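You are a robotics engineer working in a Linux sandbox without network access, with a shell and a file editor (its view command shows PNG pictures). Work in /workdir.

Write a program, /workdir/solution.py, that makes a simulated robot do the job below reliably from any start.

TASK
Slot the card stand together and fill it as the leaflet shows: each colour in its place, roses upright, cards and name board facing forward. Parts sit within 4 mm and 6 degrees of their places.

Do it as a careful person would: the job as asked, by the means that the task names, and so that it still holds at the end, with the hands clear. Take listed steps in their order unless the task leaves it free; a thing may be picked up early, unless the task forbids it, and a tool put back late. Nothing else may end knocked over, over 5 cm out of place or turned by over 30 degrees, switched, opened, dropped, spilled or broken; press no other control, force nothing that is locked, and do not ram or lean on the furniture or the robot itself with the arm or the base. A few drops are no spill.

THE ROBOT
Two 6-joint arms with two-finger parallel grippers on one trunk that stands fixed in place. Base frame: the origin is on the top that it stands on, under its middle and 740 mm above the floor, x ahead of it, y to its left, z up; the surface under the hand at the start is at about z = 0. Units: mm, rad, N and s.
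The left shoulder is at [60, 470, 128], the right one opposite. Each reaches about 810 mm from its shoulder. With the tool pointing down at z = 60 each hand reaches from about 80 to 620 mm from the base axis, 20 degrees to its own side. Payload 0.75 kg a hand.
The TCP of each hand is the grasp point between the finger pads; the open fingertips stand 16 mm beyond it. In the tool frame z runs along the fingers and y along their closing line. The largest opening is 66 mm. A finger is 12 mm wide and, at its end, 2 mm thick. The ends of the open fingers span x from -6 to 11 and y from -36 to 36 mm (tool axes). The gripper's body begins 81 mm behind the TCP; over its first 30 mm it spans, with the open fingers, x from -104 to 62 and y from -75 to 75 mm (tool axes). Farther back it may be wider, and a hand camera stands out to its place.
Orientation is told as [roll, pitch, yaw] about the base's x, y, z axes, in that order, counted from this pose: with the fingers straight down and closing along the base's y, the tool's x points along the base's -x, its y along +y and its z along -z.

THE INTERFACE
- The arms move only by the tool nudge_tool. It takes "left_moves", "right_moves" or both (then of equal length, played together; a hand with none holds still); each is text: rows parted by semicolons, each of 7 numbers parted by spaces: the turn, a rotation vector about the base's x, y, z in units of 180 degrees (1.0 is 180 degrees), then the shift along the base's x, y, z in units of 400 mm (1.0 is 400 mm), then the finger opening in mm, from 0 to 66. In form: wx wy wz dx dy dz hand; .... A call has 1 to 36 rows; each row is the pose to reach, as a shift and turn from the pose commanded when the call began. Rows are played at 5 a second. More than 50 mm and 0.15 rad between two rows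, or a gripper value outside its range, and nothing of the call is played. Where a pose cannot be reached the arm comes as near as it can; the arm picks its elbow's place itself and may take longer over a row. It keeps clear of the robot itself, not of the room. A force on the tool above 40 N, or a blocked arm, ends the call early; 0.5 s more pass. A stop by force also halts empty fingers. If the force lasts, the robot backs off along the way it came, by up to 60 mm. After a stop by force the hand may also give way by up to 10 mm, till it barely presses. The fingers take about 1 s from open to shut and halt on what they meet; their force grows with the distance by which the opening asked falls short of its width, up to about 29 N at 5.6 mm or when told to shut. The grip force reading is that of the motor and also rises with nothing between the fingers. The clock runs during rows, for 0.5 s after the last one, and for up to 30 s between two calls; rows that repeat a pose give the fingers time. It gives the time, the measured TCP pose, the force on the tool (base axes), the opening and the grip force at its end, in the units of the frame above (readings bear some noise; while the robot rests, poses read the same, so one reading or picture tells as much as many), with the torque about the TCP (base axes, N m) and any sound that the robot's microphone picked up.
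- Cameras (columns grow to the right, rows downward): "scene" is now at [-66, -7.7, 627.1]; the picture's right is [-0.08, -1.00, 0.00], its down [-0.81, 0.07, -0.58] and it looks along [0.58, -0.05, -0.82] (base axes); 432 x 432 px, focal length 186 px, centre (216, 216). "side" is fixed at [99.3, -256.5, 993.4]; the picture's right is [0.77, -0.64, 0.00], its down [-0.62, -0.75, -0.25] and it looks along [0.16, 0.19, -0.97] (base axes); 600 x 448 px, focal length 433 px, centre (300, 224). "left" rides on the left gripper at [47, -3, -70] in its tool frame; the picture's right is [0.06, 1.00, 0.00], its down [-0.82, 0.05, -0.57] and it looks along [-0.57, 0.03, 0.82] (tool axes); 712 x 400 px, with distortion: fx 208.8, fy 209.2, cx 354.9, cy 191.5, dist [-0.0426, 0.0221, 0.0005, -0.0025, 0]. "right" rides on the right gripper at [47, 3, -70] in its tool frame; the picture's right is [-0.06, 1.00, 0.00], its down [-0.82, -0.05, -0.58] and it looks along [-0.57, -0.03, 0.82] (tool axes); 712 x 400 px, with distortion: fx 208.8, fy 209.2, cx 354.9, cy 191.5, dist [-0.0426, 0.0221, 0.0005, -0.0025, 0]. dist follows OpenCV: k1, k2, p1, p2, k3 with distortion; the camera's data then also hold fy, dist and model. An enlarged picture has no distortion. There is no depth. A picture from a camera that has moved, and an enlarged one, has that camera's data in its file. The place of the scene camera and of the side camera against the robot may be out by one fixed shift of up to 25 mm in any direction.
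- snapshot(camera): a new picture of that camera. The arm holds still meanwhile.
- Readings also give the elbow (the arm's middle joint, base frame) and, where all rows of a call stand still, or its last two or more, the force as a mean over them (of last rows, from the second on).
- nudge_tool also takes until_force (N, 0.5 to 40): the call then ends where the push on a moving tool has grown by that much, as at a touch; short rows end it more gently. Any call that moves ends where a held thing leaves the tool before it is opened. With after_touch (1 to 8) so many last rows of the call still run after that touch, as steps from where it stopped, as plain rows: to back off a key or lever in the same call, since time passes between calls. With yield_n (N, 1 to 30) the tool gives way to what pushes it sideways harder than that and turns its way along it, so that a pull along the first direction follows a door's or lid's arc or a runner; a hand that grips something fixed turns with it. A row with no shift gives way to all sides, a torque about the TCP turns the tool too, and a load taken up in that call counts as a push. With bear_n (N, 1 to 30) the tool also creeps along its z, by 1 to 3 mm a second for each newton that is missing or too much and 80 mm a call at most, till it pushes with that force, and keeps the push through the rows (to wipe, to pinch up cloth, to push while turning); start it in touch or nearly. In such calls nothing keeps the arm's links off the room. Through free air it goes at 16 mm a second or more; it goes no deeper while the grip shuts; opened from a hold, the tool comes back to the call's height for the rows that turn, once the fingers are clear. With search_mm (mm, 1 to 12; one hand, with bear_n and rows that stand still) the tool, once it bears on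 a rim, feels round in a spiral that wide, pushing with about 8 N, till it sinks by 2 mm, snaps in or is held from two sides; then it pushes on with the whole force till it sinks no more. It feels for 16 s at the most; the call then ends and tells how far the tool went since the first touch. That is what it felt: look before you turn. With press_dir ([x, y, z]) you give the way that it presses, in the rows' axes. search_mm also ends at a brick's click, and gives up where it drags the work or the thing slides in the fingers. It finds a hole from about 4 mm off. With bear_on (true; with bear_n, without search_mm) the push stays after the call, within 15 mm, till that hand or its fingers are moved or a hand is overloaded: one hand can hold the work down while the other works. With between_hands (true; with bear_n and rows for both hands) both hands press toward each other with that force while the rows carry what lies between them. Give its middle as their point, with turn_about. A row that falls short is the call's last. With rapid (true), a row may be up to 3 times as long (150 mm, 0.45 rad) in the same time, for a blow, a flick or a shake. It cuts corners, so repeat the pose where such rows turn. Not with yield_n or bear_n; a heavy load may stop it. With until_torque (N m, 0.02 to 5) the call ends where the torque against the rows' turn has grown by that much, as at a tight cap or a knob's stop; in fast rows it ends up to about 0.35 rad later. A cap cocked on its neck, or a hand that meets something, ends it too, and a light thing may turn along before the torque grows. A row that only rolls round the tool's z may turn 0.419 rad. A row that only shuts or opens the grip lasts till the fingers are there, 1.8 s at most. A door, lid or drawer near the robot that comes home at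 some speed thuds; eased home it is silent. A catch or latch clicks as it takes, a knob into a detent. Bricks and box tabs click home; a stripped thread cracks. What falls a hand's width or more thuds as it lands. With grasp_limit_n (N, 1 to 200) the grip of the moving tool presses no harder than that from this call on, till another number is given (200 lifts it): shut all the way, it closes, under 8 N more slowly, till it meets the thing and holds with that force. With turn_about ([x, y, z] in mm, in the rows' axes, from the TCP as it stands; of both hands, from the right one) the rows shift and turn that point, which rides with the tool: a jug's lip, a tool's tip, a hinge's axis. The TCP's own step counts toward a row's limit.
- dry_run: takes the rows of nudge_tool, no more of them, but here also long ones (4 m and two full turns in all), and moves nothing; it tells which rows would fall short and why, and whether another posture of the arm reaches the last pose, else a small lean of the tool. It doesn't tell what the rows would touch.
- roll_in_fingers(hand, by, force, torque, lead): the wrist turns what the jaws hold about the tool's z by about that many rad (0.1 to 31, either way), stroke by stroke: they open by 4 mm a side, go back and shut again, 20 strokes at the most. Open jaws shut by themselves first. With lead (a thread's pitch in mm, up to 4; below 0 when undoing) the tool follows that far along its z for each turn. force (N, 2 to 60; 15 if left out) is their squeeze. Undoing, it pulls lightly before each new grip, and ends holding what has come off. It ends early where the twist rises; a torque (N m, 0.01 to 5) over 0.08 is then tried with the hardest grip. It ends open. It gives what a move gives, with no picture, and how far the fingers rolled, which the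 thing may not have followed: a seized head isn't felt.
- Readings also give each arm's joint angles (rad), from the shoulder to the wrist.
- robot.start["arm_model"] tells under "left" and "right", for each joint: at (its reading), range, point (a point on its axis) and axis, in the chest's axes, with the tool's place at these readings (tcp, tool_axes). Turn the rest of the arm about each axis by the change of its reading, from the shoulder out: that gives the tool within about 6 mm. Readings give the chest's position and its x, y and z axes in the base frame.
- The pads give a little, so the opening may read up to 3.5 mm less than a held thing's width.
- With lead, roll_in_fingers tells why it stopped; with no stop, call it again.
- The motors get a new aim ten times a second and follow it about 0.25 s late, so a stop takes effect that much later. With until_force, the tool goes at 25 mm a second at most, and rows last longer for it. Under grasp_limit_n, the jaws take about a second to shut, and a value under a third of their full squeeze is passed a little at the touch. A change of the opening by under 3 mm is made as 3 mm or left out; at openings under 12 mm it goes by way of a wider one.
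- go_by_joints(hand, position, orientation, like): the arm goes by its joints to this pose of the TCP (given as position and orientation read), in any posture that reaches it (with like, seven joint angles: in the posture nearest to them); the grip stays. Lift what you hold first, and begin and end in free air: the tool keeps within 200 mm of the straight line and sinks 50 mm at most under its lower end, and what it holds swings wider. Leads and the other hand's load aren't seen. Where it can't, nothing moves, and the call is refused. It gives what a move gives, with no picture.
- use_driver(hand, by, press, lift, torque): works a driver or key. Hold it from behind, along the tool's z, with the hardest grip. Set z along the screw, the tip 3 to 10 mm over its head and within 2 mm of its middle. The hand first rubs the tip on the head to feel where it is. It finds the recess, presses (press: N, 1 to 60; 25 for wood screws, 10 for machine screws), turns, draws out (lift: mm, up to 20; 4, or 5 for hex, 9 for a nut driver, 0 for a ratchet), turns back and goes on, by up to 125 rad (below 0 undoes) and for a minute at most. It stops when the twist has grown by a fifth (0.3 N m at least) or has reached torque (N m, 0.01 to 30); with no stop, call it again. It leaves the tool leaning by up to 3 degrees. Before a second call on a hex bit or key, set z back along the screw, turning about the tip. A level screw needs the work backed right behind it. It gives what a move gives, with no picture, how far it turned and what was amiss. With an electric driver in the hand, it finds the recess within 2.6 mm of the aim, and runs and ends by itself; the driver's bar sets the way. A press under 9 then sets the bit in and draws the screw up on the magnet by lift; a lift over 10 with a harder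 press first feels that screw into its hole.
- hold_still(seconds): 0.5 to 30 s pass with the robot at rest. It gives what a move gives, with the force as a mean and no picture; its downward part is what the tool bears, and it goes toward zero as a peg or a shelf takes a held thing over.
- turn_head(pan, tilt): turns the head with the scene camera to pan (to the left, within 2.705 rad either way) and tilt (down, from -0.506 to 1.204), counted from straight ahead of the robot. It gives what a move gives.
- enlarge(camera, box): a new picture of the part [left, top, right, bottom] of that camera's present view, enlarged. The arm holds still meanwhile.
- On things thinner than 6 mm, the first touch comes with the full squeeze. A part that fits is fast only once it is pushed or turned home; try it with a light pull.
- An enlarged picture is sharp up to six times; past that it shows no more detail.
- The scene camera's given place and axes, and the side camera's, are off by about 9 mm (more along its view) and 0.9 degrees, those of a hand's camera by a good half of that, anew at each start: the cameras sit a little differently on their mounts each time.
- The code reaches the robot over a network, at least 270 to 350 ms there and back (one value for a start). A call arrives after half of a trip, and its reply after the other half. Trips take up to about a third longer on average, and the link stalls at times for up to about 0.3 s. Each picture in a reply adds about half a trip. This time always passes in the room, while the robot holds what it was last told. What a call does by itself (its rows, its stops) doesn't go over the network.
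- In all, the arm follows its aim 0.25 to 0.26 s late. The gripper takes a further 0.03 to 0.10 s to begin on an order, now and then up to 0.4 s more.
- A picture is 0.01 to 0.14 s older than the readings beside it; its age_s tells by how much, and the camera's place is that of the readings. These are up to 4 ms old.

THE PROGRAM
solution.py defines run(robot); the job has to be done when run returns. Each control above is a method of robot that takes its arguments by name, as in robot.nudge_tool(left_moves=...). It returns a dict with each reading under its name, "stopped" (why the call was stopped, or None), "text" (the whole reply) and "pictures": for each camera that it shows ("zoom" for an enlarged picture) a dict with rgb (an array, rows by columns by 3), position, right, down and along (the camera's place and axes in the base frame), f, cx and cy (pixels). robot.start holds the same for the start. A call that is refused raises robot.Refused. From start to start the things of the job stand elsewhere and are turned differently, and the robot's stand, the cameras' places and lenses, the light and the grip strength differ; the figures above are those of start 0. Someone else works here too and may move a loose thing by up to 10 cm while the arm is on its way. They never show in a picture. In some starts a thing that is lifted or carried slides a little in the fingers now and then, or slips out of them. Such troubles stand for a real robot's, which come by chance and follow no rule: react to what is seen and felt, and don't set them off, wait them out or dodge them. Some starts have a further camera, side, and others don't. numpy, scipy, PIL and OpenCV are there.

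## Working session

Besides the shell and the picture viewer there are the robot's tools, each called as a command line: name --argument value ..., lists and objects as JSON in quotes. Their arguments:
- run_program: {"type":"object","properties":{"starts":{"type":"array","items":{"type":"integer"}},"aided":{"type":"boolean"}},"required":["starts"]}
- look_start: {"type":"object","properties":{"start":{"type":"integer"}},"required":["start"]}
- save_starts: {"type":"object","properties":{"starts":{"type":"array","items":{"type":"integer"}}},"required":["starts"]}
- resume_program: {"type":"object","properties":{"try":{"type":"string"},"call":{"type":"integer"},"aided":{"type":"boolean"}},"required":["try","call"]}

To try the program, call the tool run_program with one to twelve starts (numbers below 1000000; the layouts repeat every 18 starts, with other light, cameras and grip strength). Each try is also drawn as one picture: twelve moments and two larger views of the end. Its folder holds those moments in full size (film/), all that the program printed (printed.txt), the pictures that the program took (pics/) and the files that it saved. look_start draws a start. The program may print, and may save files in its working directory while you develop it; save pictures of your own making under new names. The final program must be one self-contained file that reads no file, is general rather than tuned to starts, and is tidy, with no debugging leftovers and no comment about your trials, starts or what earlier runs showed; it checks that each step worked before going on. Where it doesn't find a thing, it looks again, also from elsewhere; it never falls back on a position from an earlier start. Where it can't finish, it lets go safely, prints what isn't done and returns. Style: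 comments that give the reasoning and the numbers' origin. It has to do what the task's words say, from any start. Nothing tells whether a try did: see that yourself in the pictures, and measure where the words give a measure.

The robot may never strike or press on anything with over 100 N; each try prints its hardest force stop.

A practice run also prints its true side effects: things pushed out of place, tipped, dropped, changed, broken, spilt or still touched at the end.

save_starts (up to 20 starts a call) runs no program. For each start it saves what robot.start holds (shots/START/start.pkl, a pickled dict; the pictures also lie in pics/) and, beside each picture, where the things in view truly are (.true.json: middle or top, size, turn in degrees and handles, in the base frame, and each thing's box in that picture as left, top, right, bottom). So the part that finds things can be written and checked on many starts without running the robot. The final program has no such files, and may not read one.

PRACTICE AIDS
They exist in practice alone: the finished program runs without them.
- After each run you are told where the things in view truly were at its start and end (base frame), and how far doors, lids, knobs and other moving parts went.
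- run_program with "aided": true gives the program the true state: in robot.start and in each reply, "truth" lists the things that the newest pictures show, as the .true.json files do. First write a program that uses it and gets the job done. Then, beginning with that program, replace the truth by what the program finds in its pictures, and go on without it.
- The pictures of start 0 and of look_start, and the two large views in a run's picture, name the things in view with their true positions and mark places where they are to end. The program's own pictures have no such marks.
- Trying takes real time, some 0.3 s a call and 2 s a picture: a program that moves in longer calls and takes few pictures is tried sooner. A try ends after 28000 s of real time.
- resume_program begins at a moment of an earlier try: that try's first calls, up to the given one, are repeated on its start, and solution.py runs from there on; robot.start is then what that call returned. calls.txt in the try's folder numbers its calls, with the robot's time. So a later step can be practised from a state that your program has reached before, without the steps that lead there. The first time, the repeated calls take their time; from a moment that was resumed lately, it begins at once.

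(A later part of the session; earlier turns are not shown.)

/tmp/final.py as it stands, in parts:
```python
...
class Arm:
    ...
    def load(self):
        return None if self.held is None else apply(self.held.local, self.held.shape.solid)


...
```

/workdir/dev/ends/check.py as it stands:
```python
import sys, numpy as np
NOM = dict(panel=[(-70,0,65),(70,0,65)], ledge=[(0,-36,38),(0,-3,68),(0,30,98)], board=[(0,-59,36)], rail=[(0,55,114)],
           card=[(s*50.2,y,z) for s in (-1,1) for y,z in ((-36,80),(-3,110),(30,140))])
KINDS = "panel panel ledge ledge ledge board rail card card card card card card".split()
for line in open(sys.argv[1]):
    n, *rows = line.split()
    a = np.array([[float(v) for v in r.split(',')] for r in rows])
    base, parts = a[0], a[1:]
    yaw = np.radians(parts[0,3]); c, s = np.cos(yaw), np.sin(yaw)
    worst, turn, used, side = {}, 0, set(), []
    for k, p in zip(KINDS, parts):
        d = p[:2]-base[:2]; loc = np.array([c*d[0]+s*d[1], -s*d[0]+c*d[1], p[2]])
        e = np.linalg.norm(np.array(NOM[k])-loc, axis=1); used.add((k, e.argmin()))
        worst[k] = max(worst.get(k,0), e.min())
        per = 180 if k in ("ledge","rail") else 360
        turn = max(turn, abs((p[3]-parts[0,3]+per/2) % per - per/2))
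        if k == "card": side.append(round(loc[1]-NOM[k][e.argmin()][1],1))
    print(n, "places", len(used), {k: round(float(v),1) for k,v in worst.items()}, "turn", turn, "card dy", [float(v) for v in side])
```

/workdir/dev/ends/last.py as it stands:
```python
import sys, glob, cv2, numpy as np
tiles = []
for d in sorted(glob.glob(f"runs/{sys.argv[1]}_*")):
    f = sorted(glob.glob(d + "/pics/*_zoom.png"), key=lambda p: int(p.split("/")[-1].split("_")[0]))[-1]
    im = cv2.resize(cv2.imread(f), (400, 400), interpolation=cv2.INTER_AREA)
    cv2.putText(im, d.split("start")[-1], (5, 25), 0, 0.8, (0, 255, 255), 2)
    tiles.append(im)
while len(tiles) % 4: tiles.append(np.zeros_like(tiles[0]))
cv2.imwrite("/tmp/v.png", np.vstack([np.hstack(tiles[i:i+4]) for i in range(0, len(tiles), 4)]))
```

run_program --starts '[156,157,158,159,160,161,180,183,186,189,190,191]'

```text
start 156: the program ran to its end; ended at 1119 s after 603 calls; force stops 0; side effects: none; picture: runs/040_start156/film.png
truly, at the start (base frame, mm): card stand base middle [207.0, -2.0, 10.0], turned 165.0 degrees; stepped side panel middle [496.0, 230.0, 64.0], turned 151.0 degrees; stepped side panel middle [535.0, 209.0, 64.0], turned 151.0 degrees; card ledge middle [62.0, -224.0, 15.0], turned 122.0 degrees; card ledge middle [232.0, -265.0, 15.0], turned -88.0 degrees; card ledge middle [421.0, -3.0, 15.0], turned -111.0 degrees; name board middle [372.0, -300.0, 21.0], turned -76.0 degrees; back rail middle [413.0, -290.0, 25.0], turned -76.0 degrees; greeting card middle [220.0, 203.0, 50.0], turned -104.0 degrees; greeting card middle [304.0, 294.0, 50.0], turned -104.0 degrees; greeting card middle [157.0, 218.0, 50.0], turned -104.0 degrees; greeting card middle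 [274.0, 190.0, 50.0], turned -104.0 degrees; greeting card middle [182.0, 323.0, 50.0], turned -104.0 degrees; greeting card middle [245.0, 308.0, 50.0], turned -104.0 degrees; wide slotted block middle [230.0, 256.0, 10.0], turned -104.0 degrees; card stand leaflet middle [598.0, -122.0, 133.0], turned -89.0 degrees
truly, at the end (base frame, mm): card stand base middle [207.0, -2.0, 10.0], turned 165.0 degrees; stepped side panel middle [274.0, -19.0, 65.0], turned -15.0 degrees; stepped side panel middle [139.0, 16.0, 65.0], turned -15.0 degrees; card ledge middle [206.0, -4.0, 68.0], turned -15.0 degrees; card ledge middle [214.0, 28.0, 98.0], turned 165.0 degrees; card ledge middle [197.0, -36.0, 38.0], turned -15.0 degrees; name board middle [192.0, -58.0, 36.0], turned -15.0 degrees; back rail middle [221.0, 52.0, 114.0], turned -15.0 degrees; greeting card middle [148.0, -25.0, 80.0], turned -15.0 degrees; greeting card middle [245.0, -51.0, 80.0], turned -15.0 degrees; greeting card middle [157.0, 7.0, 110.0], turned -15.0 degrees; greeting card middle [253.0, -19.0, 110.0], turned -15.0 degrees; greeting card middle [166.0, 38.0, 140.0], turned -15.0 degrees; greeting card middle [263.0, 12.0, 140.0], turned -15.0 degrees; long spacing bar middle [309.0, 495.0, 8.0], turned -88.0 degrees; long locking wedge middle [244.0, 535.0, 11.0], turned -90.0 degrees
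Setback: the ledge is not where it was

start 157: the program ran to its end; ended at 1057 s after 594 calls; force stops 0; side effects: none; picture: runs/040_start157/film.png
truly, at the start (base frame, mm): card stand base middle [209.0, 32.0, 10.0], turned -173.0 degrees; stepped side panel middle [500.0, 279.0, 64.0], turned 149.0 degrees; stepped side panel middle [537.0, 256.0, 64.0], turned 149.0 degrees; card ledge middle [34.0, -231.0, 15.0], turned -121.0 degrees; card ledge middle [179.0, -196.0, 15.0], turned 80.0 degrees; card ledge middle [286.0, -196.0, 15.0], turned -73.0 degrees; name board middle [381.0, -239.0, 21.0], turned -104.0 degrees; back rail middle [421.0, -249.0, 25.0], turned -104.0 degrees; greeting card middle [217.0, 286.0, 50.0], turned -124.0 degrees; greeting card middle [327.0, 342.0, 50.0], turned -124.0 degrees; greeting card middle [163.0, 322.0, 50.0], turned -124.0 degrees; greeting card middle [263.0, 255.0, 50.0], turned -124.0 degrees; greeting card middle [224.0, 411.0, 50.0], turned -124.0 degrees; greeting card middle [278.0, 375.0, 50.0], turned -124.0 degrees; card stand leaflet middle [576.0, -60.0, 133.0], turned -92.0 degrees; low slotted block middle [401.0, -244.0, 7.0], turned -104.0 degrees
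truly, at the end (base frame, mm): card stand base middle [209.0, 32.0, 10.0], turned -173.0 degrees; stepped side panel middle [278.0, 41.0, 65.0], turned 7.0 degrees; stepped side panel middle [139.0, 25.0, 65.0], turned 7.0 degrees; card ledge middle [209.0, 30.0, 68.0], turned -173.0 degrees; card ledge middle [205.0, 63.0, 98.0], turned 7.0 degrees; card ledge middle [213.0, -3.0, 38.0], turned -173.0 degrees; name board middle [215.0, -25.0, 36.0], turned 7.0 degrees; back rail middle [202.0, 87.0, 114.0], turned -173.0 degrees; greeting card middle [165.0, -11.0, 80.0], turned 7.0 degrees; greeting card middle [264.0, 1.0, 80.0], turned 7.0 degrees; greeting card middle [160.0, 22.0, 110.0], turned 7.0 degrees; greeting card middle [260.0, 34.0, 110.0], turned 7.0 degrees; greeting card middle [157.0, 54.0, 140.0], turned 7.0 degrees; greeting card middle [256.0, 66.0, 140.0], turned 7.0 degrees; short locking wedge middle [244.0, 500.0, 11.0], turned -90.0 degrees; long spacing bar middle [309.0, 545.0, 8.0], turned -88.0 degrees

start 158: the program ran to its end; ended at 1143 s after 600 calls; force stops 0; side effects: none; picture: runs/040_start158/film.png
truly, at the start (base frame, mm): card stand base middle [234.0, 90.0, 10.0], turned -176.0 degrees; stepped side panel middle [441.0, 369.0, 64.0], turned 140.0 degrees; stepped side panel middle [475.0, 341.0, 64.0], turned 140.0 degrees; card ledge middle [144.0, -140.0, 15.0], turned -32.0 degrees; card ledge middle [294.0, -207.0, 15.0], turned -82.0 degrees; card ledge middle [362.0, -167.0, 15.0], turned -88.0 degrees; name board middle [418.0, -151.0, 21.0], turned -96.0 degrees; back rail middle [460.0, -155.0, 25.0], turned -96.0 degrees; greeting card middle [215.0, 313.0, 50.0],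 turned -112.0 degrees; greeting card middle [311.0, 391.0, 50.0], turned -112.0 degrees; greeting card middle [155.0, 337.0, 50.0], turned -112.0 degrees; greeting card middle [267.0, 292.0, 50.0], turned -112.0 degrees; greeting card middle [195.0, 437.0, 50.0], turned -112.0 degrees; greeting card middle [256.0, 413.0, 50.0], turned -112.0 degrees; short slotted block middle [458.0, 355.0, 8.0], turned -130.0 degrees; wide slotted block middle [233.0, 364.0, 10.0], turned -112.0 degrees
truly, at the end (base frame, mm): card stand base middle [234.0, 90.0, 10.0], turned -176.0 degrees; stepped side panel middle [303.0, 95.0, 65.0], turned 4.0 degrees; stepped side panel middle [164.0, 86.0, 65.0], turned 4.0 degrees; card ledge middle [232.0, 121.0, 98.0], turned 4.0 degrees; card ledge middle [236.0, 55.0, 38.0], turned -176.0 degrees; card ledge middle [234.0, 88.0, 68.0], turned 4.0 degrees; name board middle [237.0, 32.0, 36.0], turned 4.0 degrees; back rail middle [230.0, 145.0, 114.0], turned 4.0 degrees; greeting card middle [187.0, 50.0, 80.0], turned 4.0 degrees; greeting card middle [287.0, 56.0, 80.0], turned 4.0 degrees; greeting card middle [184.0, 82.0, 110.0], turned 4.0 degrees; greeting card middle [284.0, 89.0, 110.0], turned 4.0 degrees; greeting card middle [182.0, 115.0, 140.0], turned 4.0 degrees; greeting card middle [283.0, 122.0, 140.0], turned 4.0 degrees; short locking wedge middle [294.0, 550.0, 11.0], turned -90.0 degrees; double bearing block middle [184.0, -565.0, 18.0], turned -90.0 degrees

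start 159: the program ran to its end; ended at 1077 s after 595 calls; force stops 0; side effects: none; picture: runs/040_start159/film.png
truly, at the start (base frame, mm): card stand base middle [265.0, -94.0, 10.0], turned -14.0 degrees; stepped side panel middle [433.0, 116.0, 64.0], turned 172.0 degrees; stepped side panel middle [476.0, 110.0, 64.0], turned 172.0 degrees; card ledge middle [220.0, -491.0, 15.0], turned -120.0 degrees; card ledge middle [320.0, -374.0, 15.0], turned -86.0 degrees; card ledge middle [374.0, -363.0, 15.0], turned -89.0 degrees; name board middle [425.0, -373.0, 21.0], turned -99.0 degrees; back rail middle [467.0, -380.0, 25.0], turned -99.0 degrees; greeting card middle [247.0, 107.0, 50.0], turned -115.0 degrees; greeting card middle [347.0, 180.0, 50.0], turned -115.0 degrees; greeting card middle [188.0, 135.0, 50.0], turned -115.0 degrees; greeting card middle [297.0, 84.0, 50.0], turned -115.0 degrees; greeting card middle [233.0, 233.0, 50.0], turned -115.0 degrees; greeting card middle [292.0, 205.0, 50.0], turned -115.0 degrees; low slotted block middle [446.0, -377.0, 7.0], turned -99.0 degrees; long spacing bar middle [411.0, 395.0, 8.0], turned -88.0 degrees
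truly, at the end (base frame, mm): card stand base middle [265.0, -95.0, 10.0], turned -14.0 degrees; stepped side panel middle [197.0, -79.0, 65.0], turned 166.0 degrees; stepped side panel middle [333.0, -112.0, 65.0], turned 166.0 degrees; card ledge middle [265.0, -93.0, 68.0], turned -14.0 degrees; card ledge middle [257.0, -125.0, 98.0], turned -14.0 degrees; card ledge middle [273.0, -61.0, 38.0], turned -14.0 degrees; name board middle [278.0, -39.0, 36.0], turned 166.0 degrees; back rail middle [252.0, -149.0, 114.0], turned 166.0 degrees; greeting card middle [322.0, -70.0, 80.0], turned 166.0 degrees; greeting card middle [225.0, -46.0, 80.0], turned 166.0 degrees; greeting card middle [313.0, -102.0, 110.0], turned 166.0 degrees; greeting card middle [216.0, -78.0, 110.0], turned 166.0 degrees; greeting card middle [306.0, -134.0, 140.0], turned 166.0 degrees; greeting card middle [209.0, -110.0, 140.0], turned 166.0 degrees; long locking wedge middle [294.0, 435.0, 11.0], turned -90.0 degrees; letterpress chase middle [319.0, 600.0, 10.0], turned -90.0 degrees

start 160: the program ran to its end; ended at 1052 s after 613 calls; force stops 0; side effects: none; picture: runs/040_start160/film.png
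truly, at the start (base frame, mm): card stand base middle [224.0, -21.0, 10.0], turned -172.0 degrees; stepped side panel middle [455.0, 269.0, 64.0], turned 159.0 degrees; stepped side panel middle [497.0, 253.0, 64.0], turned 159.0 degrees; card ledge middle [251.0, -316.0, 15.0], turned 83.0 degrees; card ledge middle [321.0, -291.0, 15.0], turned -88.0 degrees; card ledge middle [369.0, -267.0, 15.0], turned -89.0 degrees; name board middle [416.0, -323.0, 21.0], turned -91.0 degrees; back rail middle [458.0, -324.0, 25.0], turned -91.0 degrees; greeting card middle [259.0, 212.0, 50.0], turned -66.0 degrees; greeting card middle [269.0, 335.0, 50.0], turned -66.0 degrees; greeting card middle [200.0, 185.0, 50.0], turned -66.0 degrees; greeting card middle [309.0, 234.0, 50.0], turned -66.0 degrees; greeting card middle [156.0, 283.0, 50.0], turned -66.0 degrees; greeting card middle [215.0, 310.0, 50.0], turned -66.0 degrees; short slotted block middle [476.0, 261.0, 8.0], turned -111.0 degrees; wide slotted block middle [235.0, 260.0, 10.0], turned -66.0 degrees
truly, at the end (base frame, mm): card stand base middle [224.0, -22.0, 10.0], turned -172.0 degrees; stepped side panel middle [154.0, -31.0, 65.0], turned -172.0 degrees; stepped side panel middle [293.0, -12.0, 65.0], turned -172.0 degrees; card ledge middle [219.0, 14.0, 38.0], turned -172.0 degrees; card ledge middle [223.0, -19.0, 68.0], turned 8.0 degrees; card ledge middle [227.0, -52.0, 98.0], turned -172.0 degrees; name board middle [215.0, 36.0, 36.0], turned -172.0 degrees; back rail middle [231.0, -76.0, 114.0], turned -172.0 degrees; greeting card middle [268.0, 23.0, 80.0], turned -172.0 degrees; greeting card middle [170.0, 9.0, 80.0], turned -172.0 degrees; greeting card middle [273.0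, -9.0, 110.0], turned -172.0 degrees; greeting card middle [174.0, -23.0, 110.0], turned -172.0 degrees; greeting card middle [277.0, -42.0, 140.0], turned -172.0 degrees; greeting card middle [177.0, -56.0, 140.0], turned -172.0 degrees; long locking wedge middle [294.0, 535.0, 11.0], turned -90.0 degrees; short locking wedge middle [294.0, 450.0, 11.0], turned -90.0 degrees

start 161: the program ran to its end; ended at 1272 s after 680 calls; force stops 0; side effects: none; picture: runs/040_start161/film.png
truly, at the start (base frame, mm): card stand base middle [270.0, -33.0, 10.0], turned -14.0 degrees; stepped side panel middle [446.0, 216.0, 64.0], turned 175.0 degrees; stepped side panel middle [490.0, 212.0, 64.0], turned 175.0 degrees; card ledge middle [111.0, -291.0, 15.0], turned -9.0 degrees; card ledge middle [256.0, -281.0, 15.0], turned -95.0 degrees; card ledge middle [327.0, -297.0, 15.0], turned -90.0 degrees; name board middle [391.0, -314.0, 21.0], turned -75.0 degrees; back rail middle [431.0, -303.0, 25.0], turned -75.0 degrees; greeting card middle [246.0, 171.0, 50.0], turned -84.0 degrees; greeting card middle [295.0, 285.0, 50.0], turned -84.0 degrees; greeting card middle [181.0, 164.0, 50.0], turned -84.0 degrees; greeting card middle [301.0, 177.0, 50.0], turned -84.0 degrees; greeting card middle [170.0, 272.0, 50.0], turned -84.0 degrees; greeting card middle [235.0, 278.0, 50.0], turned -84.0 degrees; wide slotted block middle [238.0, 224.0, 10.0], turned -84.0 degrees; short slotted block middle [468.0, 214.0, 8.0], turned -95.0 degrees
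truly, at the end (base frame, mm): card stand base middle [270.0, -32.0, 10.0], turned -14.0 degrees; stepped side panel middle [203.0, -15.0, 65.0], turned 166.0 degrees; stepped side panel middle [338.0, -49.0, 65.0], turned 166.0 degrees; card ledge middle [279.0, 2.0, 38.0], turned 166.0 degrees; card ledge middle [263.0, -62.0, 98.0], turned -14.0 degrees; card ledge middle [271.0, -29.0, 68.0], turned -15.0 degrees; name board middle [285.0, 25.0, 36.0], turned 166.0 degrees; back rail middle [257.0, -85.0, 114.0], turned 166.0 degrees; greeting card middle [329.0, -8.0, 80.0], turned 166.0 degrees; greeting card middle [232.0, 16.0, 80.0], turned 165.0 degrees; greeting card middle [320.0, -39.0, 110.0], turned 165.0 degrees; greeting card middle [223.0, -14.0, 110.0], turned 165.0 degrees; greeting card middle [313.0, -72.0, 140.0], turned 166.0 degrees; greeting card middle [216.0, -47.0, 140.0], turned 166.0 degrees; long locking wedge middle [244.0, 485.0, 11.0], turned -90.0 degrees; long spacing bar middle [309.0, 445.0, 8.0], turned -88.0 degrees
Setback: stopped in row 12 (right hand): the held thing left the tool; the commanded pose is now the measured one
Setback: the ledge does not sit right
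Setback: the ledge has not been gripped

start 180: the program ran to its end; ended at 1087 s after 592 calls; force stops 0; side effects: none; picture: runs/040_start180/film.png
truly, at the start (base frame, mm): card stand base middle [277.0, -34.0, 10.0], turned -33.0 degrees; stepped side panel middle [539.0, 177.0, 64.0], turned 160.0 degrees; stepped side panel middle [580.0, 161.0, 64.0], turned 160.0 degrees; card ledge middle [160.0, -278.0, 15.0], turned -145.0 degrees; card ledge middle [299.0, -355.0, 15.0], turned -81.0 degrees; card ledge middle [376.0, -329.0, 15.0], turned -97.0 degrees; name board middle [440.0, -278.0, 21.0], turned -89.0 degrees; back rail middle [482.0, -278.0, 25.0], turned -89.0 degrees; greeting card middle [294.0, 184.0, 50.0], turned -93.0 degrees; greeting card middle [359.0, 289.0, 50.0], turned -93.0 degrees; greeting card middle [229.0, 187.0, 50.0], turned -93.0 degrees; greeting card middle [349.0, 181.0, 50.0], turned -93.0 degrees; greeting card middle [234.0, 295.0, 50.0], turned -93.0 degrees; greeting card middle [299.0, 292.0, 50.0], turned -93.0 degrees; low slotted block middle [461.0, -278.0, 7.0], turned -89.0 degrees; wide slotted block middle [294.0, 238.0, 10.0], turned -93.0 degrees
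truly, at the end (base frame, mm): card stand base middle [276.0, -35.0, 10.0], turned -33.0 degrees; stepped side panel middle [217.0, 3.0, 65.0], turned 147.0 degrees; stepped side panel middle [335.0, -73.0, 65.0], turned 147.0 degrees; card ledge middle [277.0, -33.0, 68.0], turned -33.0 degrees; card ledge middle [260.0, -61.0, 98.0], turned -33.0 degrees; card ledge middle [295.0, -5.0, 38.0], turned -33.0 degrees; name board middle [308.0, 14.0, 36.0], turned 147.0 degrees; back rail middle [246.0, -82.0, 114.0], turned 147.0 degrees; greeting card middle [338.0, -30.0, 80.0], turned 147.0 degrees; greeting card middle [254.0, 25.0, 80.0], turned 147.0 degrees; greeting card middle [320.0, -58.0, 110.0], turned 147.0 degrees; greeting card middle [236.0, -3.0, 110.0], turned 147.0 degrees; greeting card middle [302.0, -85.0, 140.0], turned 147.0 degrees; greeting card middle [219.0, -31.0, 140.0], turned 147.0 degrees; long locking wedge middle [294.0, 485.0, 11.0], turned -90.0 degrees; long spacing bar middle [359.0, 445.0, 8.0], turned -88.0 degrees

start 183: the program ran to its end; ended at 1064 s after 592 calls; force stops 0; side effects: none; picture: runs/040_start183/film.png
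truly, at the start (base frame, mm): card stand base middle [193.0, -29.0, 10.0], turned -1.0 degrees; stepped side panel middle [566.0, 188.0, 64.0], turned -157.0 degrees; stepped side panel middle [606.0, 205.0, 64.0], turned -157.0 degrees; card ledge middle [184.0, -285.0, 15.0], turned -128.0 degrees; card ledge middle [305.0, -261.0, 15.0], turned 80.0 degrees; card ledge middle [375.0, -250.0, 15.0], turned -91.0 degrees; name board middle [425.0, -248.0, 21.0], turned -97.0 degrees; back rail middle [467.0, -253.0, 25.0], turned -97.0 degrees; greeting card middle [295.0, 156.0, 50.0], turned -91.0 degrees; greeting card middle [357.0, 263.0, 50.0], turned -91.0 degrees; greeting card middle [231.0, 157.0, 50.0], turned -91.0 degrees; greeting card middle [351.0, 156.0, 50.0], turned -91.0 degrees; greeting card middle [232.0, 265.0, 50.0], turned -91.0 degrees; greeting card middle [297.0, 264.0, 50.0], turned -91.0 degrees; wide slotted block middle [294.0, 210.0, 10.0], turned -91.0 degrees; short slotted block middle [586.0, 196.0, 8.0], turned -67.0 degrees
truly, at the end (base frame, mm): card stand base middle [193.0, -30.0, 10.0], turned -1.0 degrees; stepped side panel middle [123.0, -29.0, 65.0], turned 179.0 degrees; stepped side panel middle [263.0, -32.0, 65.0], turned 179.0 degrees; card ledge middle [194.0, 5.0, 38.0], turned 179.0 degrees; card ledge middle [192.0, -60.0, 98.0], turned 179.0 degrees; card ledge middle [193.0, -28.0, 68.0], turned -1.0 degrees; name board middle [194.0, 28.0, 36.0], turned 178.0 degrees; back rail middle [191.0, -86.0, 114.0], turned 179.0 degrees; greeting card middle [245.0, 6.0, 80.0], turned 179.0 degrees; greeting card middle [144.0, 9.0, 80.0], turned 179.0 degrees; greeting card middle [244.0, -26.0, 110.0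], turned 179.0 degrees; greeting card middle [144.0, -24.0, 110.0], turned 179.0 degrees; greeting card middle [243.0, -59.0, 140.0], turned 179.0 degrees; greeting card middle [143.0, -57.0, 140.0], turned 179.0 degrees; short locking wedge middle [294.0, 500.0, 11.0], turned -90.0 degrees; long locking wedge middle [294.0, 585.0, 11.0], turned -90.0 degrees

start 186: the program ran to its end; ended at 1093 s after 616 calls; force stops 0; side effects: none; picture: runs/040_start186/film.png
truly, at the start (base frame, mm): card stand base middle [205.0, -41.0, 10.0], turned -11.0 degrees; stepped side panel middle [507.0, 269.0, 64.0], turned 148.0 degrees; stepped side panel middle [545.0, 246.0, 64.0], turned 148.0 degrees; card ledge middle [161.0, -272.0, 15.0], turned 27.0 degrees; card ledge middle [289.0, -330.0, 15.0], turned 91.0 degrees; card ledge middle [357.0, -310.0, 15.0], turned -82.0 degrees; name board middle [430.0, -295.0, 21.0], turned -85.0 degrees; back rail middle [472.0, -291.0, 25.0], turned -85.0 degrees; greeting card middle [314.0, 235.0, 50.0], turned -60.0 degrees; greeting card middle [313.0, 359.0, 50.0], turned -60.0 degrees; greeting card middle [258.0, 203.0, 50.0], turned -60.0 degrees; greeting card middle [362.0, 262.0, 50.0], turned -60.0 degrees; greeting card middle [204.0, 297.0, 50.0], turned -60.0 degrees; greeting card middle [260.0, 329.0, 50.0], turned -60.0 degrees; wide slotted block middle [285.0, 281.0, 10.0], turned -60.0 degrees; low slotted block middle [451.0, -293.0, 7.0], turned -85.0 degrees
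truly, at the end (base frame, mm): card stand base middle [205.0, -41.0, 10.0], turned -11.0 degrees; stepped side panel middle [136.0, -28.0, 65.0], turned 169.0 degrees; stepped side panel middle [273.0, -54.0, 65.0], turned 169.0 degrees; card ledge middle [205.0, -39.0, 68.0], turned 169.0 degrees; card ledge middle [199.0, -71.0, 98.0], turned 169.0 degrees; card ledge middle [211.0, -6.0, 38.0], turned -11.0 degrees; name board middle [216.0, 16.0, 36.0], turned 169.0 degrees; back rail middle [195.0, -96.0, 114.0], turned 169.0 degrees; greeting card middle [260.0, -14.0, 80.0], turned 169.0 degrees; greeting card middle [161.0, 5.0, 80.0], turned 169.0 degrees; greeting card middle [254.0, -45.0, 110.0], turned 169.0 degrees; greeting card middle [157.0, -27.0, 110.0], turned 169.0 degrees; greeting card middle [248.0, -79.0, 140.0], turned 169.0 degrees; greeting card middle [150.0, -59.0, 140.0], turned 169.0 degrees; long locking wedge middle [294.0, 535.0, 11.0], turned -90.0 degrees; short locking wedge middle [294.0, 450.0, 11.0], turned -90.0 degrees

start 189: the program ran to its end; ended at 999 s after 586 calls; force stops 0; side effects: none; picture: runs/040_start189/film.png
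truly, at the start (base frame, mm): card stand base middle [274.0, -32.0, 10.0], turned 175.0 degrees; stepped side panel middle [525.0, 195.0, 64.0], turned -166.0 degrees; stepped side panel middle [568.0, 206.0, 64.0], turned -166.0 degrees; card ledge middle [127.0, -243.0, 15.0], turned 90.0 degrees; card ledge middle [298.0, -276.0, 15.0], turned -84.0 degrees; card ledge middle [387.0, -264.0, 15.0], turned -84.0 degrees; name board middle [448.0, -272.0, 21.0], turned -83.0 degrees; back rail middle [490.0, -266.0, 25.0], turned -83.0 degrees; greeting card middle [246.0, 208.0, 50.0], turned -63.0 degrees; greeting card middle [252.0, 332.0, 50.0], turned -63.0 degrees; greeting card middle [188.0, 179.0, 50.0], turned -63.0 degrees; greeting card middle [296.0, 233.0, 50.0], turned -63.0 degrees; greeting card middle [140.0, 276.0, 50.0], turned -63.0 degrees; greeting card middle [198.0, 305.0, 50.0], turned -63.0 degrees; wide slotted block middle [220.0, 255.0, 10.0], turned -63.0 degrees; low slotted block middle [469.0, -269.0, 7.0], turned -83.0 degrees
truly, at the end (base frame, mm): card stand base middle [274.0, -32.0, 10.0], turned 175.0 degrees; stepped side panel middle [204.0, -26.0, 65.0], turned 175.0 degrees; stepped side panel middle [344.0, -39.0, 65.0], turned 175.0 degrees; card ledge middle [274.0, -29.0, 68.0], turned 175.0 degrees; card ledge middle [271.0, -62.0, 98.0], turned -5.0 degrees; card ledge middle [277.0, 4.0, 38.0], turned -5.0 degrees; name board middle [279.0, 26.0, 36.0], turned 175.0 degrees; back rail middle [269.0, -87.0, 114.0], turned 175.0 degrees; greeting card middle [326.0, 1.0, 80.0], turned 175.0 degrees; greeting card middle [227.0, 11.0, 80.0], turned 175.0 degrees; greeting card middle [323.0, -31.0, 110.0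], turned 175.0 degrees; greeting card middle [224.0, -22.0, 110.0], turned 175.0 degrees; greeting card middle [321.0, -64.0, 140.0], turned 175.0 degrees; greeting card middle [221.0, -55.0, 140.0], turned 175.0 degrees; long locking wedge middle [294.0, 535.0, 11.0], turned -90.0 degrees; short locking wedge middle [294.0, 450.0, 11.0], turned -90.0 degrees

start 190: the program ran to its end; ended at 1086 s after 617 calls; force stops 0; side effects: none; picture: runs/040_start190/film.png
truly, at the start (base frame, mm): card stand base middle [338.0, -60.0, 10.0], turned 167.0 degrees; stepped side panel middle [469.0, 151.0, 64.0], turned -170.0 degrees; stepped side panel middle [512.0, 158.0, 64.0], turned -170.0 degrees; card ledge middle [220.0, -332.0, 15.0], turned -88.0 degrees; card ledge middle [28.0, -202.0, 15.0], turned -102.0 degrees; card ledge middle [284.0, -315.0, 15.0], turned -86.0 degrees; name board middle [376.0, -344.0, 21.0], turned -108.0 degrees; back rail middle [416.0, -357.0, 25.0], turned -108.0 degrees; greeting card middle [257.0, 150.0, 50.0], turned -95.0 degrees; greeting card middle [326.0, 252.0, 50.0], turned -95.0 degrees; greeting card middle [193.0, 155.0, 50.0], turned -95.0 degrees; greeting card middle [312.0, 145.0, 50.0], turned -95.0 degrees; greeting card middle [202.0, 263.0, 50.0], turned -95.0 degrees; greeting card middle [267.0, 257.0, 50.0], turned -95.0 degrees; short slotted block middle [490.0, 155.0, 8.0], turned -80.0 degrees; wide slotted block middle [259.0, 204.0, 10.0], turned -95.0 degrees
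truly, at the end (base frame, mm): card stand base middle [338.0, -60.0, 10.0], turned 167.0 degrees; stepped side panel middle [269.0, -44.0, 65.0], turned 167.0 degrees; stepped side panel middle [406.0, -76.0, 65.0], turned 167.0 degrees; card ledge middle [338.0, -57.0, 68.0], turned -13.0 degrees; card ledge middle [330.0, -90.0, 98.0], turned -13.0 degrees; card ledge middle [345.0, -25.0, 38.0], turned -13.0 degrees; name board middle [351.0, -3.0, 36.0], turned 166.0 degrees; back rail middle [325.0, -114.0, 114.0], turned 167.0 degrees; greeting card middle [394.0, -34.0, 80.0], turned 167.0 degrees; greeting card middle [297.0, -11.0, 80.0], turned 166.0 degrees; greeting card middle [386.0, -66.0, 110.0], turned 167.0 degrees; greeting card middle [290.0, -43.0, 110.0], turned 167.0 degrees; greeting card middle [380.0, -99.0, 140.0], turned 167.0 degrees; greeting card middle [281.0, -75.0, 140.0], turned 167.0 degrees; long locking wedge middle [244.0, 485.0, 11.0], turned -90.0 degrees; long spacing bar middle [309.0, 445.0, 8.0], turned -88.0 degrees

start 191: the program ran to its end; ended at 1151 s after 650 calls; force stops 0; side effects: none; picture: runs/040_start191/film.png
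truly, at the start (base frame, mm): card stand base middle [236.0, -2.0, 10.0], turned -155.0 degrees; stepped side panel middle [385.0, 268.0, 64.0], turned -179.0 degrees; stepped side panel middle [429.0, 269.0, 64.0], turned -179.0 degrees; card ledge middle [135.0, -276.0, 15.0], turned -87.0 degrees; card ledge middle [192.0, -244.0, 15.0], turned -94.0 degrees; card ledge middle [280.0, -298.0, 15.0], turned -84.0 degrees; name board middle [380.0, -292.0, 21.0], turned -101.0 degrees; back rail middle [421.0, -300.0, 25.0], turned -101.0 degrees; greeting card middle [268.0, 216.0, 50.0], turned -78.0 degrees; greeting card middle [305.0, 334.0, 50.0], turned -78.0 degrees; greeting card middle [205.0, 203.0, 50.0], turned -78.0 degrees; greeting card middle [322.0, 228.0, 50.0], turned -78.0 degrees; greeting card middle [183.0, 309.0, 50.0], turned -78.0 degrees; greeting card middle [246.0, 322.0, 50.0], turned -78.0 degrees; wide slotted block middle [255.0, 269.0, 10.0], turned -78.0 degrees; short slotted block middle [407.0, 269.0, 8.0], turned -89.0 degrees
truly, at the end (base frame, mm): card stand base middle [236.0, -2.0, 10.0], turned -155.0 degrees; stepped side panel middle [173.0, -32.0, 65.0], turned -155.0 degrees; stepped side panel middle [300.0, 27.0, 65.0], turned -155.0 degrees; card ledge middle [249.0, -30.0, 98.0], turned 25.0 degrees; card ledge middle [221.0, 30.0, 38.0], turned -155.0 degrees; card ledge middle [235.0, 0.0, 68.0], turned 25.0 degrees; name board middle [212.0, 51.0, 36.0], turned -155.0 degrees; back rail middle [259.0, -52.0, 114.0], turned -155.0 degrees; greeting card middle [266.0, 53.0, 80.0], turned -155.0 degrees; greeting card middle [175.0, 11.0, 80.0], turned -155.0 degrees; greeting card middle [279.0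, 23.0, 110.0], turned -155.0 degrees; greeting card middle [188.0, -19.0, 110.0], turned -155.0 degrees; greeting card middle [294.0, -6.0, 140.0], turned -155.0 degrees; greeting card middle [203.0, -49.0, 140.0], turned -155.0 degrees; long spacing bar middle [309.0, 495.0, 8.0], turned -88.0 degrees; long locking wedge middle [244.0, 535.0, 11.0], turned -90.0 degrees
```

```bash
cd /workdir && cmp solution.py runs/040_start156/solution.py && cmp solution.py runs/039_start144/solution.py && echo "solution.py is the file that was run" && cat > dev/ends/040.txt <<'EOF'
156 207,-2,10,165 274,-19,65,-15 139,16,65,-15 206,-4,68,-15 214,28,98,165 197,-36,38,-15 192,-58,36,-15 221,52,114,-15 148,-25,80,-15 245,-51,80,-15 157,7,110,-15 253,-19,110,-15 166,38,140,-15 263,12,140,-15
157 209,32,10,-173 278,41,65,7 139,25,65,7 209,30,68,-173 205,63,98,7 213,-3,38,-173 215,-25,36,7 202,87,114,-173 165,-11,80,7 264,1,80,7 160,22,110,7 260,34,110,7 157,54,140,7 256,66,140,7
158 234,90,10,-176 303,95,65,4 164,86,65,4 232,121,98,4 236,55,38,-176 234,88,68,4 237,32,36,4 230,145,114,4 187,50,80,4 287,56,80,4 184,82,110,4 284,89,110,4 182,115,140,4 283,122,140,4
159 265,-95,10,-14 197,-79,65,166 333,-112,65,166 265,-93,68,-14 257,-125,98,-14 273,-61,38,-14 278,-39,36,166 252,-149,114,166 322,-70,80,166 225,-46,80,166 313,-102,110,166 216,-78,110,166 306,-134,140,166 209,-110,140,166
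160 224,-22,10,-172 154,-31,65,-172 293,-12,65,-172 219,14,38,-172 223,-19,68,8 227,-52,98,-172 215,36,36,-172 231,-76,114,-172 268,23,80,-172 170,9,80,-172 273,-9,110,-172 174,-23,110,-172 277,-42,140,-172 177,-56,140,-172
161 270,-32,10,-14 203,-15,65,166 338,-49,65,166 279,2,38,166 263,-62,98,-14 271,-29,68,-15 285,25,36,166 257,-85,114,166 329,-8,80,166 232,16,80,165 320,-39,110,165 223,-14,110,165 313,-72,140,166 216,-47,140,166
180 276,-35,10,-33 217,3,65,147 335,-73,65,147 277,-33,68,-33 260,-61,98,-33 295,-5,38,-33 308,14,36,147 246,-82,114,147 338,-30,80,147 254,25,80,147 320,-58,110,147 236,-3,110,147 302,-85,140,147 219,-31,140,147
183 193,-30,10,-1 123,-29,65,179 263,-32,65,179 194,5,38,179 192,-60,98,179 193,-28,68,-1 194,28,36,178 191,-86,114,179 245,6,80,179 144,9,80,179 244,-26,110,179 144,-24,110,179 243,-59,140,179 143,-57,140,179
186 205,-41,10,-11 136,-28,65,169 273,-54,65,169 205,-39,68,169 199,-71,98,169 211,-6,38,-11 216,16,36,169 195,-96,114,169 260,-14,80,169 161,5,80,169 254,-45,110,169 157,-27,110,169 248,-79,140,169 150,-59,140,169
189 274,-32,10,175 204,-26,65,175 344,-39,65,175 274,-29,68,175 271,-62,98,-5 277,4,38,-5 279,26,36,175 269,-87,114,175 326,1,80,175 227,11,80,175 323,-31,110,175 224,-22,110,175 321,-64,140,175 221,-55,140,175
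190 338,-60,10,167 269,-44,65,167 406,-76,65,167 338,-57,68,-13 330,-90,98,-13 345,-25,38,-13 351,-3,36,166 325,-114,114,167 394,-34,80,167 297,-11,80,166 386,-66,110,167 290,-43,110,167 380,-99,140,167 281,-75,140,167
191 236,-2,10,-155 173,-32,65,-155 300,27,65,-155 249,-30,98,25 221,30,38,-155 235,0,68,25 212,51,36,-155 259,-52,114,-155 266,53,80,-155 175,11,80,-155 279,23,110,-155 188,-19,110,-155 294,-6,140,-155 203,-49,140,-155
EOF
python3 dev/ends/check.py dev/ends/040.txt
python3 - <<'EOF'
import numpy as np
for line in open('/workdir/dev/ends/040.txt'):
    n,*rows=line.split(); a=np.array([[float(v) for v in r.split(',')] for r in rows])
    y=np.radians(a[1,3]); d=a[8:,:2]-a[0,:2]
    print(n,*[("L" if np.cos(y)*p[0]+np.sin(y)*p[1]<0 else "R")+str(int(z)) for p,z in zip(d,a[8:,2])])
EOF
python3 dev/ends/last.py 040
```

```text
solution.py is the file that was run
156 places 13 {'panel': 1.3, 'ledge': 1.3, 'board': 1.0, 'rail': 0.9, 'card': 2.0} turn 0 card dy [-1.5, -1.5, -1.2, -1.5, -2.0, -2.0]
157 places 13 {'panel': 1.6, 'ledge': 1.3, 'board': 2.0, 'rail': 0.5, 'card': 2.2} turn 0 card dy [-1.3, -1.5, -1.0, -1.2, -1.8, -2.0]
158 places 13 {'panel': 0.9, 'ledge': 1.1, 'board': 1.4, 'rail': 0.2, 'card': 1.8} turn 0 card dy [-0.6, -1.6, -1.5, -1.5, -1.4, -1.5]
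159 places 13 {'panel': 0.9, 'ledge': 1.2, 'board': 1.8, 'rail': 0.7, 'card': 2.7} turn 0 card dy [-2.0, -1.9, -1.8, -1.6, -2.1, -1.9]
160 places 13 {'panel': 1.0, 'ledge': 1.2, 'board': 0.9, 'rail': 0.8, 'card': 3.1} turn 0 card dy [-2.4, -2.2, -3.1, -3.0, -2.8, -2.9]
161 places 13 {'panel': 0.9, 'ledge': 1.0, 'board': 0.8, 'rail': 0.5, 'card': 3.1} turn 1.0 card dy [-1.6, -1.4, -2.3, -3.1, -1.6, -2.4]
180 places 13 {'panel': 0.3, 'ledge': 0.9, 'board': 0.5, 'rail': 0.9, 'card': 2.5} turn 0 card dy [-2.0, -2.3, -1.7, -2.1, -2.2, -2.3]
183 places 13 {'panel': 0.8, 'ledge': 1.1, 'board': 1.0, 'rail': 1.4, 'card': 2.4} turn 1.0 card dy [-0.9, -2.1, -1.9, -2.1, -1.9, -2.1]
186 places 13 {'panel': 0.8, 'ledge': 1.1, 'board': 1.0, 'rail': 1.1, 'card': 2.8} turn 0 card dy [-1.0, -0.8, -2.4, -1.6, -0.9, -1.8]
189 places 13 {'panel': 0.9, 'ledge': 0.4, 'board': 0.8, 'rail': 0.3, 'card': 2.8} turn 0 card dy [-1.4, -2.7, -2.3, -2.6, -2.2, -2.5]
190 places 13 {'panel': 0.8, 'ledge': 1.5, 'board': 0.6, 'rail': 0.7, 'card': 3.2} turn 1.0 card dy [-1.9, -2.5, -2.0, -2.8, -1.4, -2.6]
191 places 13 {'panel': 0.8, 'ledge': 0.9, 'board': 1.0, 'rail': 0.3, 'card': 2.0} turn 0 card dy [-1.2, -1.6, -1.5, -1.9, -1.9, -1.3]
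156 L80 R80 L110 R110 L140 R140
157 L80 R80 L110 R110 L140 R140
158 L80 R80 L110 R110 L140 R140
159 L80 R80 L110 R110 L140 R140
160 L80 R80 L110 R110 L140 R140
161 L80 R80 L110 R110 L140 R140
180 L80 R80 L110 R110 L140 R140
183 L80 R80 L110 R110 L140 R140
186 L80 R80 L110 R110 L140 R140
189 L80 R80 L110 R110 L140 R140
190 L80 R80 L110 R110 L140 R140
191 L80 R80 L110 R110 L140 R140
```

View /tmp/v.png

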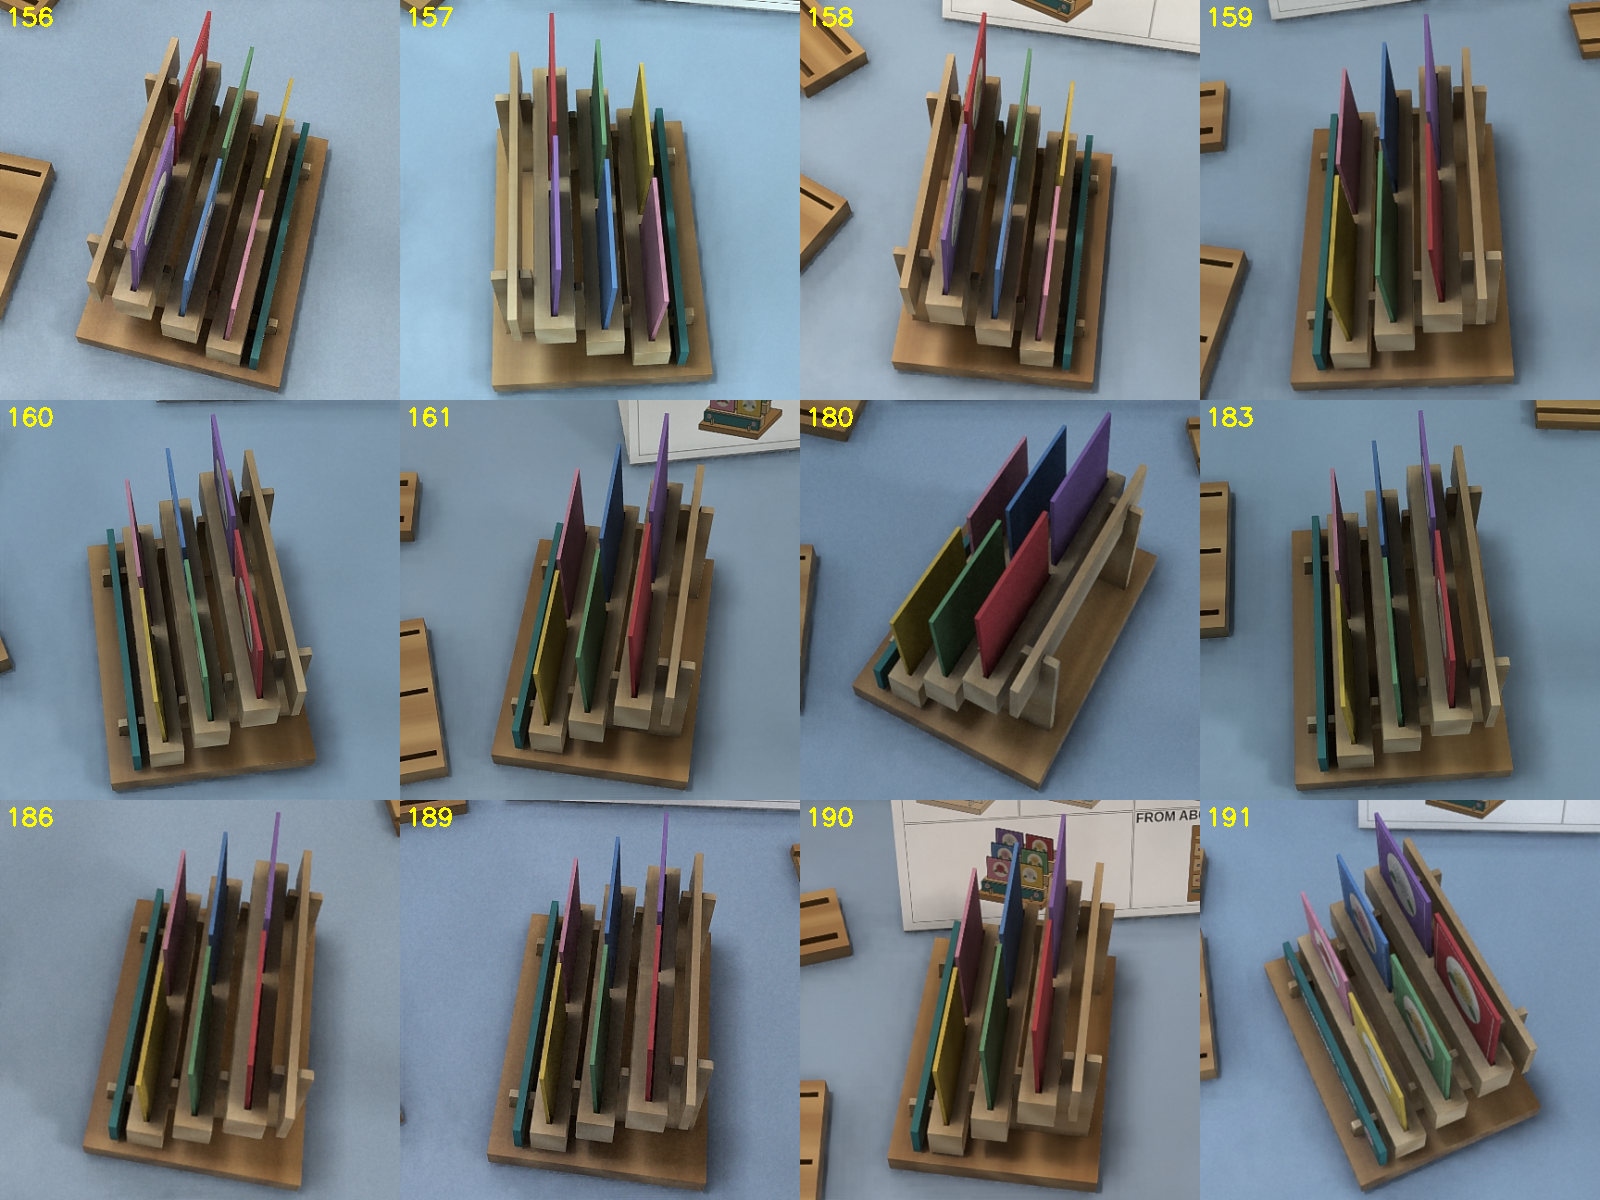

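View /workdir/runs/040_start161/film.png

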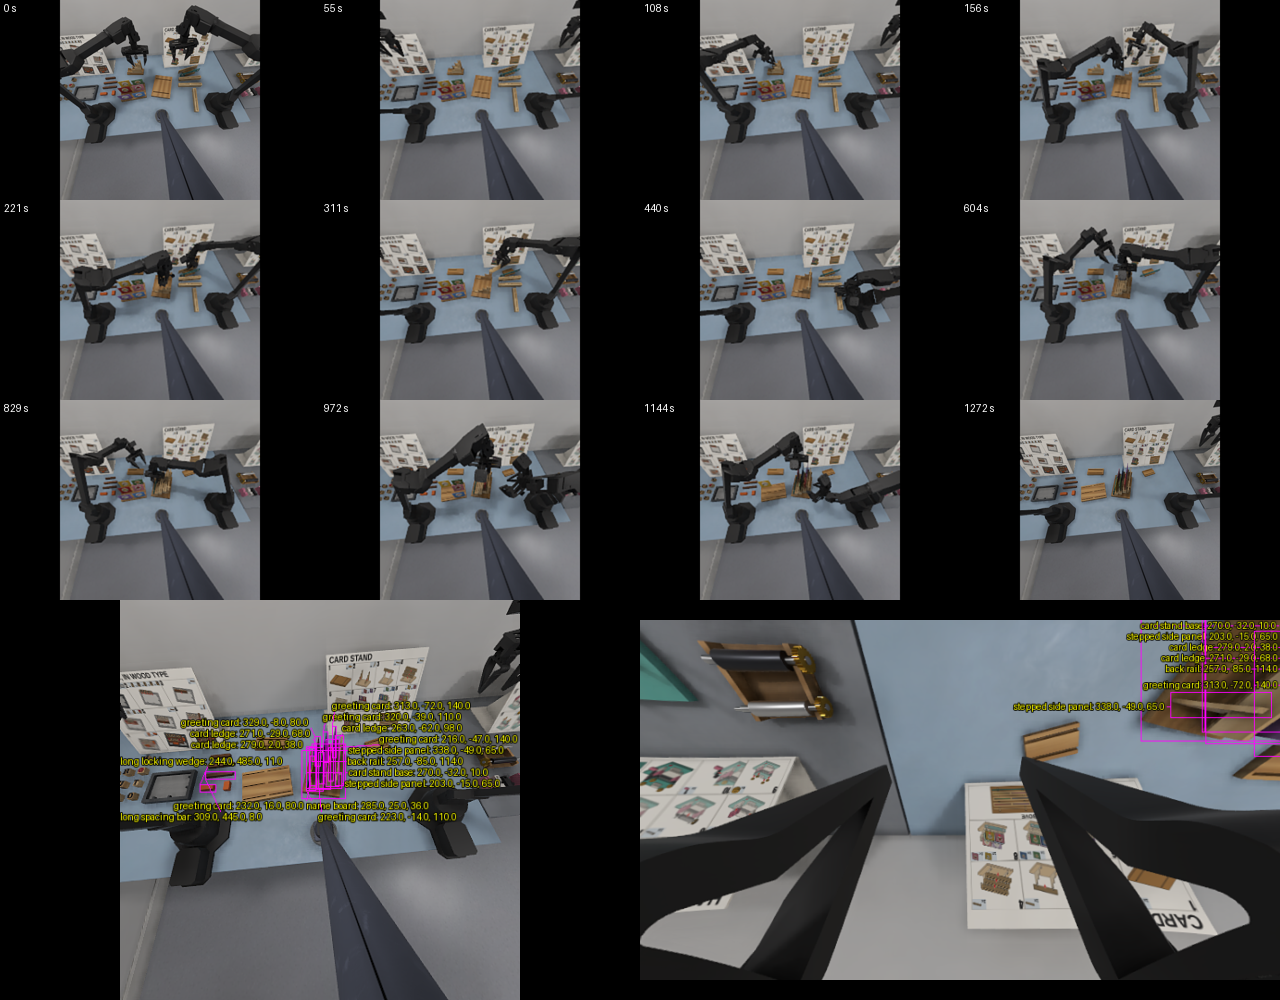

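```bash
cd /workdir && python3 - <<'EOF'
import glob, json, numpy as np, cv2
rows=[]
for d in ("runs/039_start148","runs/040_start161"):
    fs=sorted(glob.glob(d+"/pics/*_zoom.json"), key=lambda p:int(p.split("/")[-1].split("_")[0]))
    out=[]
    for f in fs:
        j=json.load(open(f))
        if j["position"][2]>560 and j["position"][0]<20 and abs(j["position"][1])<60:
            out.append((int(f.split("/")[-1].split("_")[0]), round(j["f"])))
    print(d,out)
EOF
```

```text
runs/039_start148 [(9, 484), (10, 440), (11, 446), (12, 532), (13, 600), (14, 612), (77, 1191), (81, 1191), (92, 1191), (99, 1191), (106, 1191), (113, 1191), (141, 1191), (146, 1191), (155, 1191), (162, 1191), (187, 1174), (192, 1174), (202, 1174), (207, 1174), (213, 1174), (218, 1174), (222, 1174), (228, 1191), (255, 484), (256, 437), (257, 446), (258, 532), (259, 595), (260, 604), (265, 726), (270, 1191), (290, 942), (317, 1191), (321, 1191), (330, 1191), (334, 1191), (340, 1191), (363, 1191), (367, 1191), (373, 1191), (377, 1191), (383, 1191), (401, 484), (402, 437), (403, 446), (404, 532), (405, 595), (406, 608), (412, 659), (438, 1174), (445, 1174), (454, 1174), (458, 1174), (463, 1191), (482, 1191), (487, 1191), (492, 1191), (496, 1191), (502, 1191), (524, 1191), (529, 1191), (535, 1191), (541, 1191), (561, 1191), (566, 1191), (571, 1191), (577, 1191), (597, 1191), (602, 1191), (611, 1191), (617, 1191), (640, 1191), (645, 1191), (652, 1191), (658, 1191), (677, 1191), (681, 1191), (687, 1191), (694, 1191), (716, 1191), (721, 1191), (727, 1191), (733, 1191), (738, 1085)]
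runs/040_start161 [(9, 426), (10, 473), (11, 489), (12, 534), (13, 593), (14, 614), (74, 971), (78, 971), (87, 971), (94, 971), (113, 971), (119, 971), (124, 971), (130, 971), (157, 414), (158, 469), (159, 500), (160, 518), (161, 583), (162, 624), (167, 736), (173, 971), (196, 721), (225, 971), (230, 971), (238, 971), (242, 971), (248, 971), (274, 971), (279, 971), (286, 971), (290, 971), (297, 971), (317, 971), (322, 971), (330, 971), (335, 971), (340, 971), (362, 971), (368, 971), (374, 971), (378, 971), (384, 971), (394, 414), (395, 469), (396, 500), (397, 518), (398, 583), (399, 624), (405, 729), (429, 414), (430, 469), (431, 500), (432, 518), (433, 583), (434, 624), (439, 729), (467, 971), (472, 971), (481, 971), (485, 971), (491, 971), (514, 971), (519, 971), (527, 971), (533, 971), (554, 971), (559, 971), (565, 971), (572, 971), (594, 971), (600, 971), (607, 971), (613, 971), (636, 971), (641, 971), (647, 971), (653, 971), (674, 971), (679, 971), (687, 971), (693, 971), (715, 971), (719, 971), (724, 971), (730, 971), (736, 843)]
```

```bash
cd /workdir && python3 - <<'EOF'
import cv2, numpy as np
t=[]
for d,ns in (("039_start148",(255,265,401,412)),("040_start161",(157,167,405,439))):
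    for n in ns:
        im=cv2.resize(cv2.imread(f"runs/{d}/pics/{n:03d}_zoom.png"),(400,400),interpolation=cv2.INTER_AREA)
        cv2.putText(im,f"{d[-3:]}:{n}",(5,25),0,0.8,(0,255,255),2); t.append(im)
cv2.imwrite("/tmp/v.png",np.vstack([np.hstack(t[:4]),np.hstack(t[4:])]))
EOF
grep -n "start [0-9]\|trial\|earlier run\|TODO\|debug" solution.py | head; python3 -m pyflakes solution.py 2>/dev/null | head
```

```text
533:    def best_of(self, trials, enough=np.inf):
534:        """Run trials, each from the present state, until one scores enough, and keep the state
535:        that the best one leaves. A trial is a function that gives its score."""
538:        for trial in trials:
540:            best = max(best, (trial(), self.state()), key=lambda result: result[0])
1734:        trial = judged(Rotation.from_rotvec(twists).as_matrix() @ turns,
1736:        better = trial[0] > scores
1737:        for old, new in zip((scores, turns, places), trial):
1886:        def trial(by):
1894:        self.model.best_of(functools.partial(trial, by) for by in part.shape.symmetries)
```

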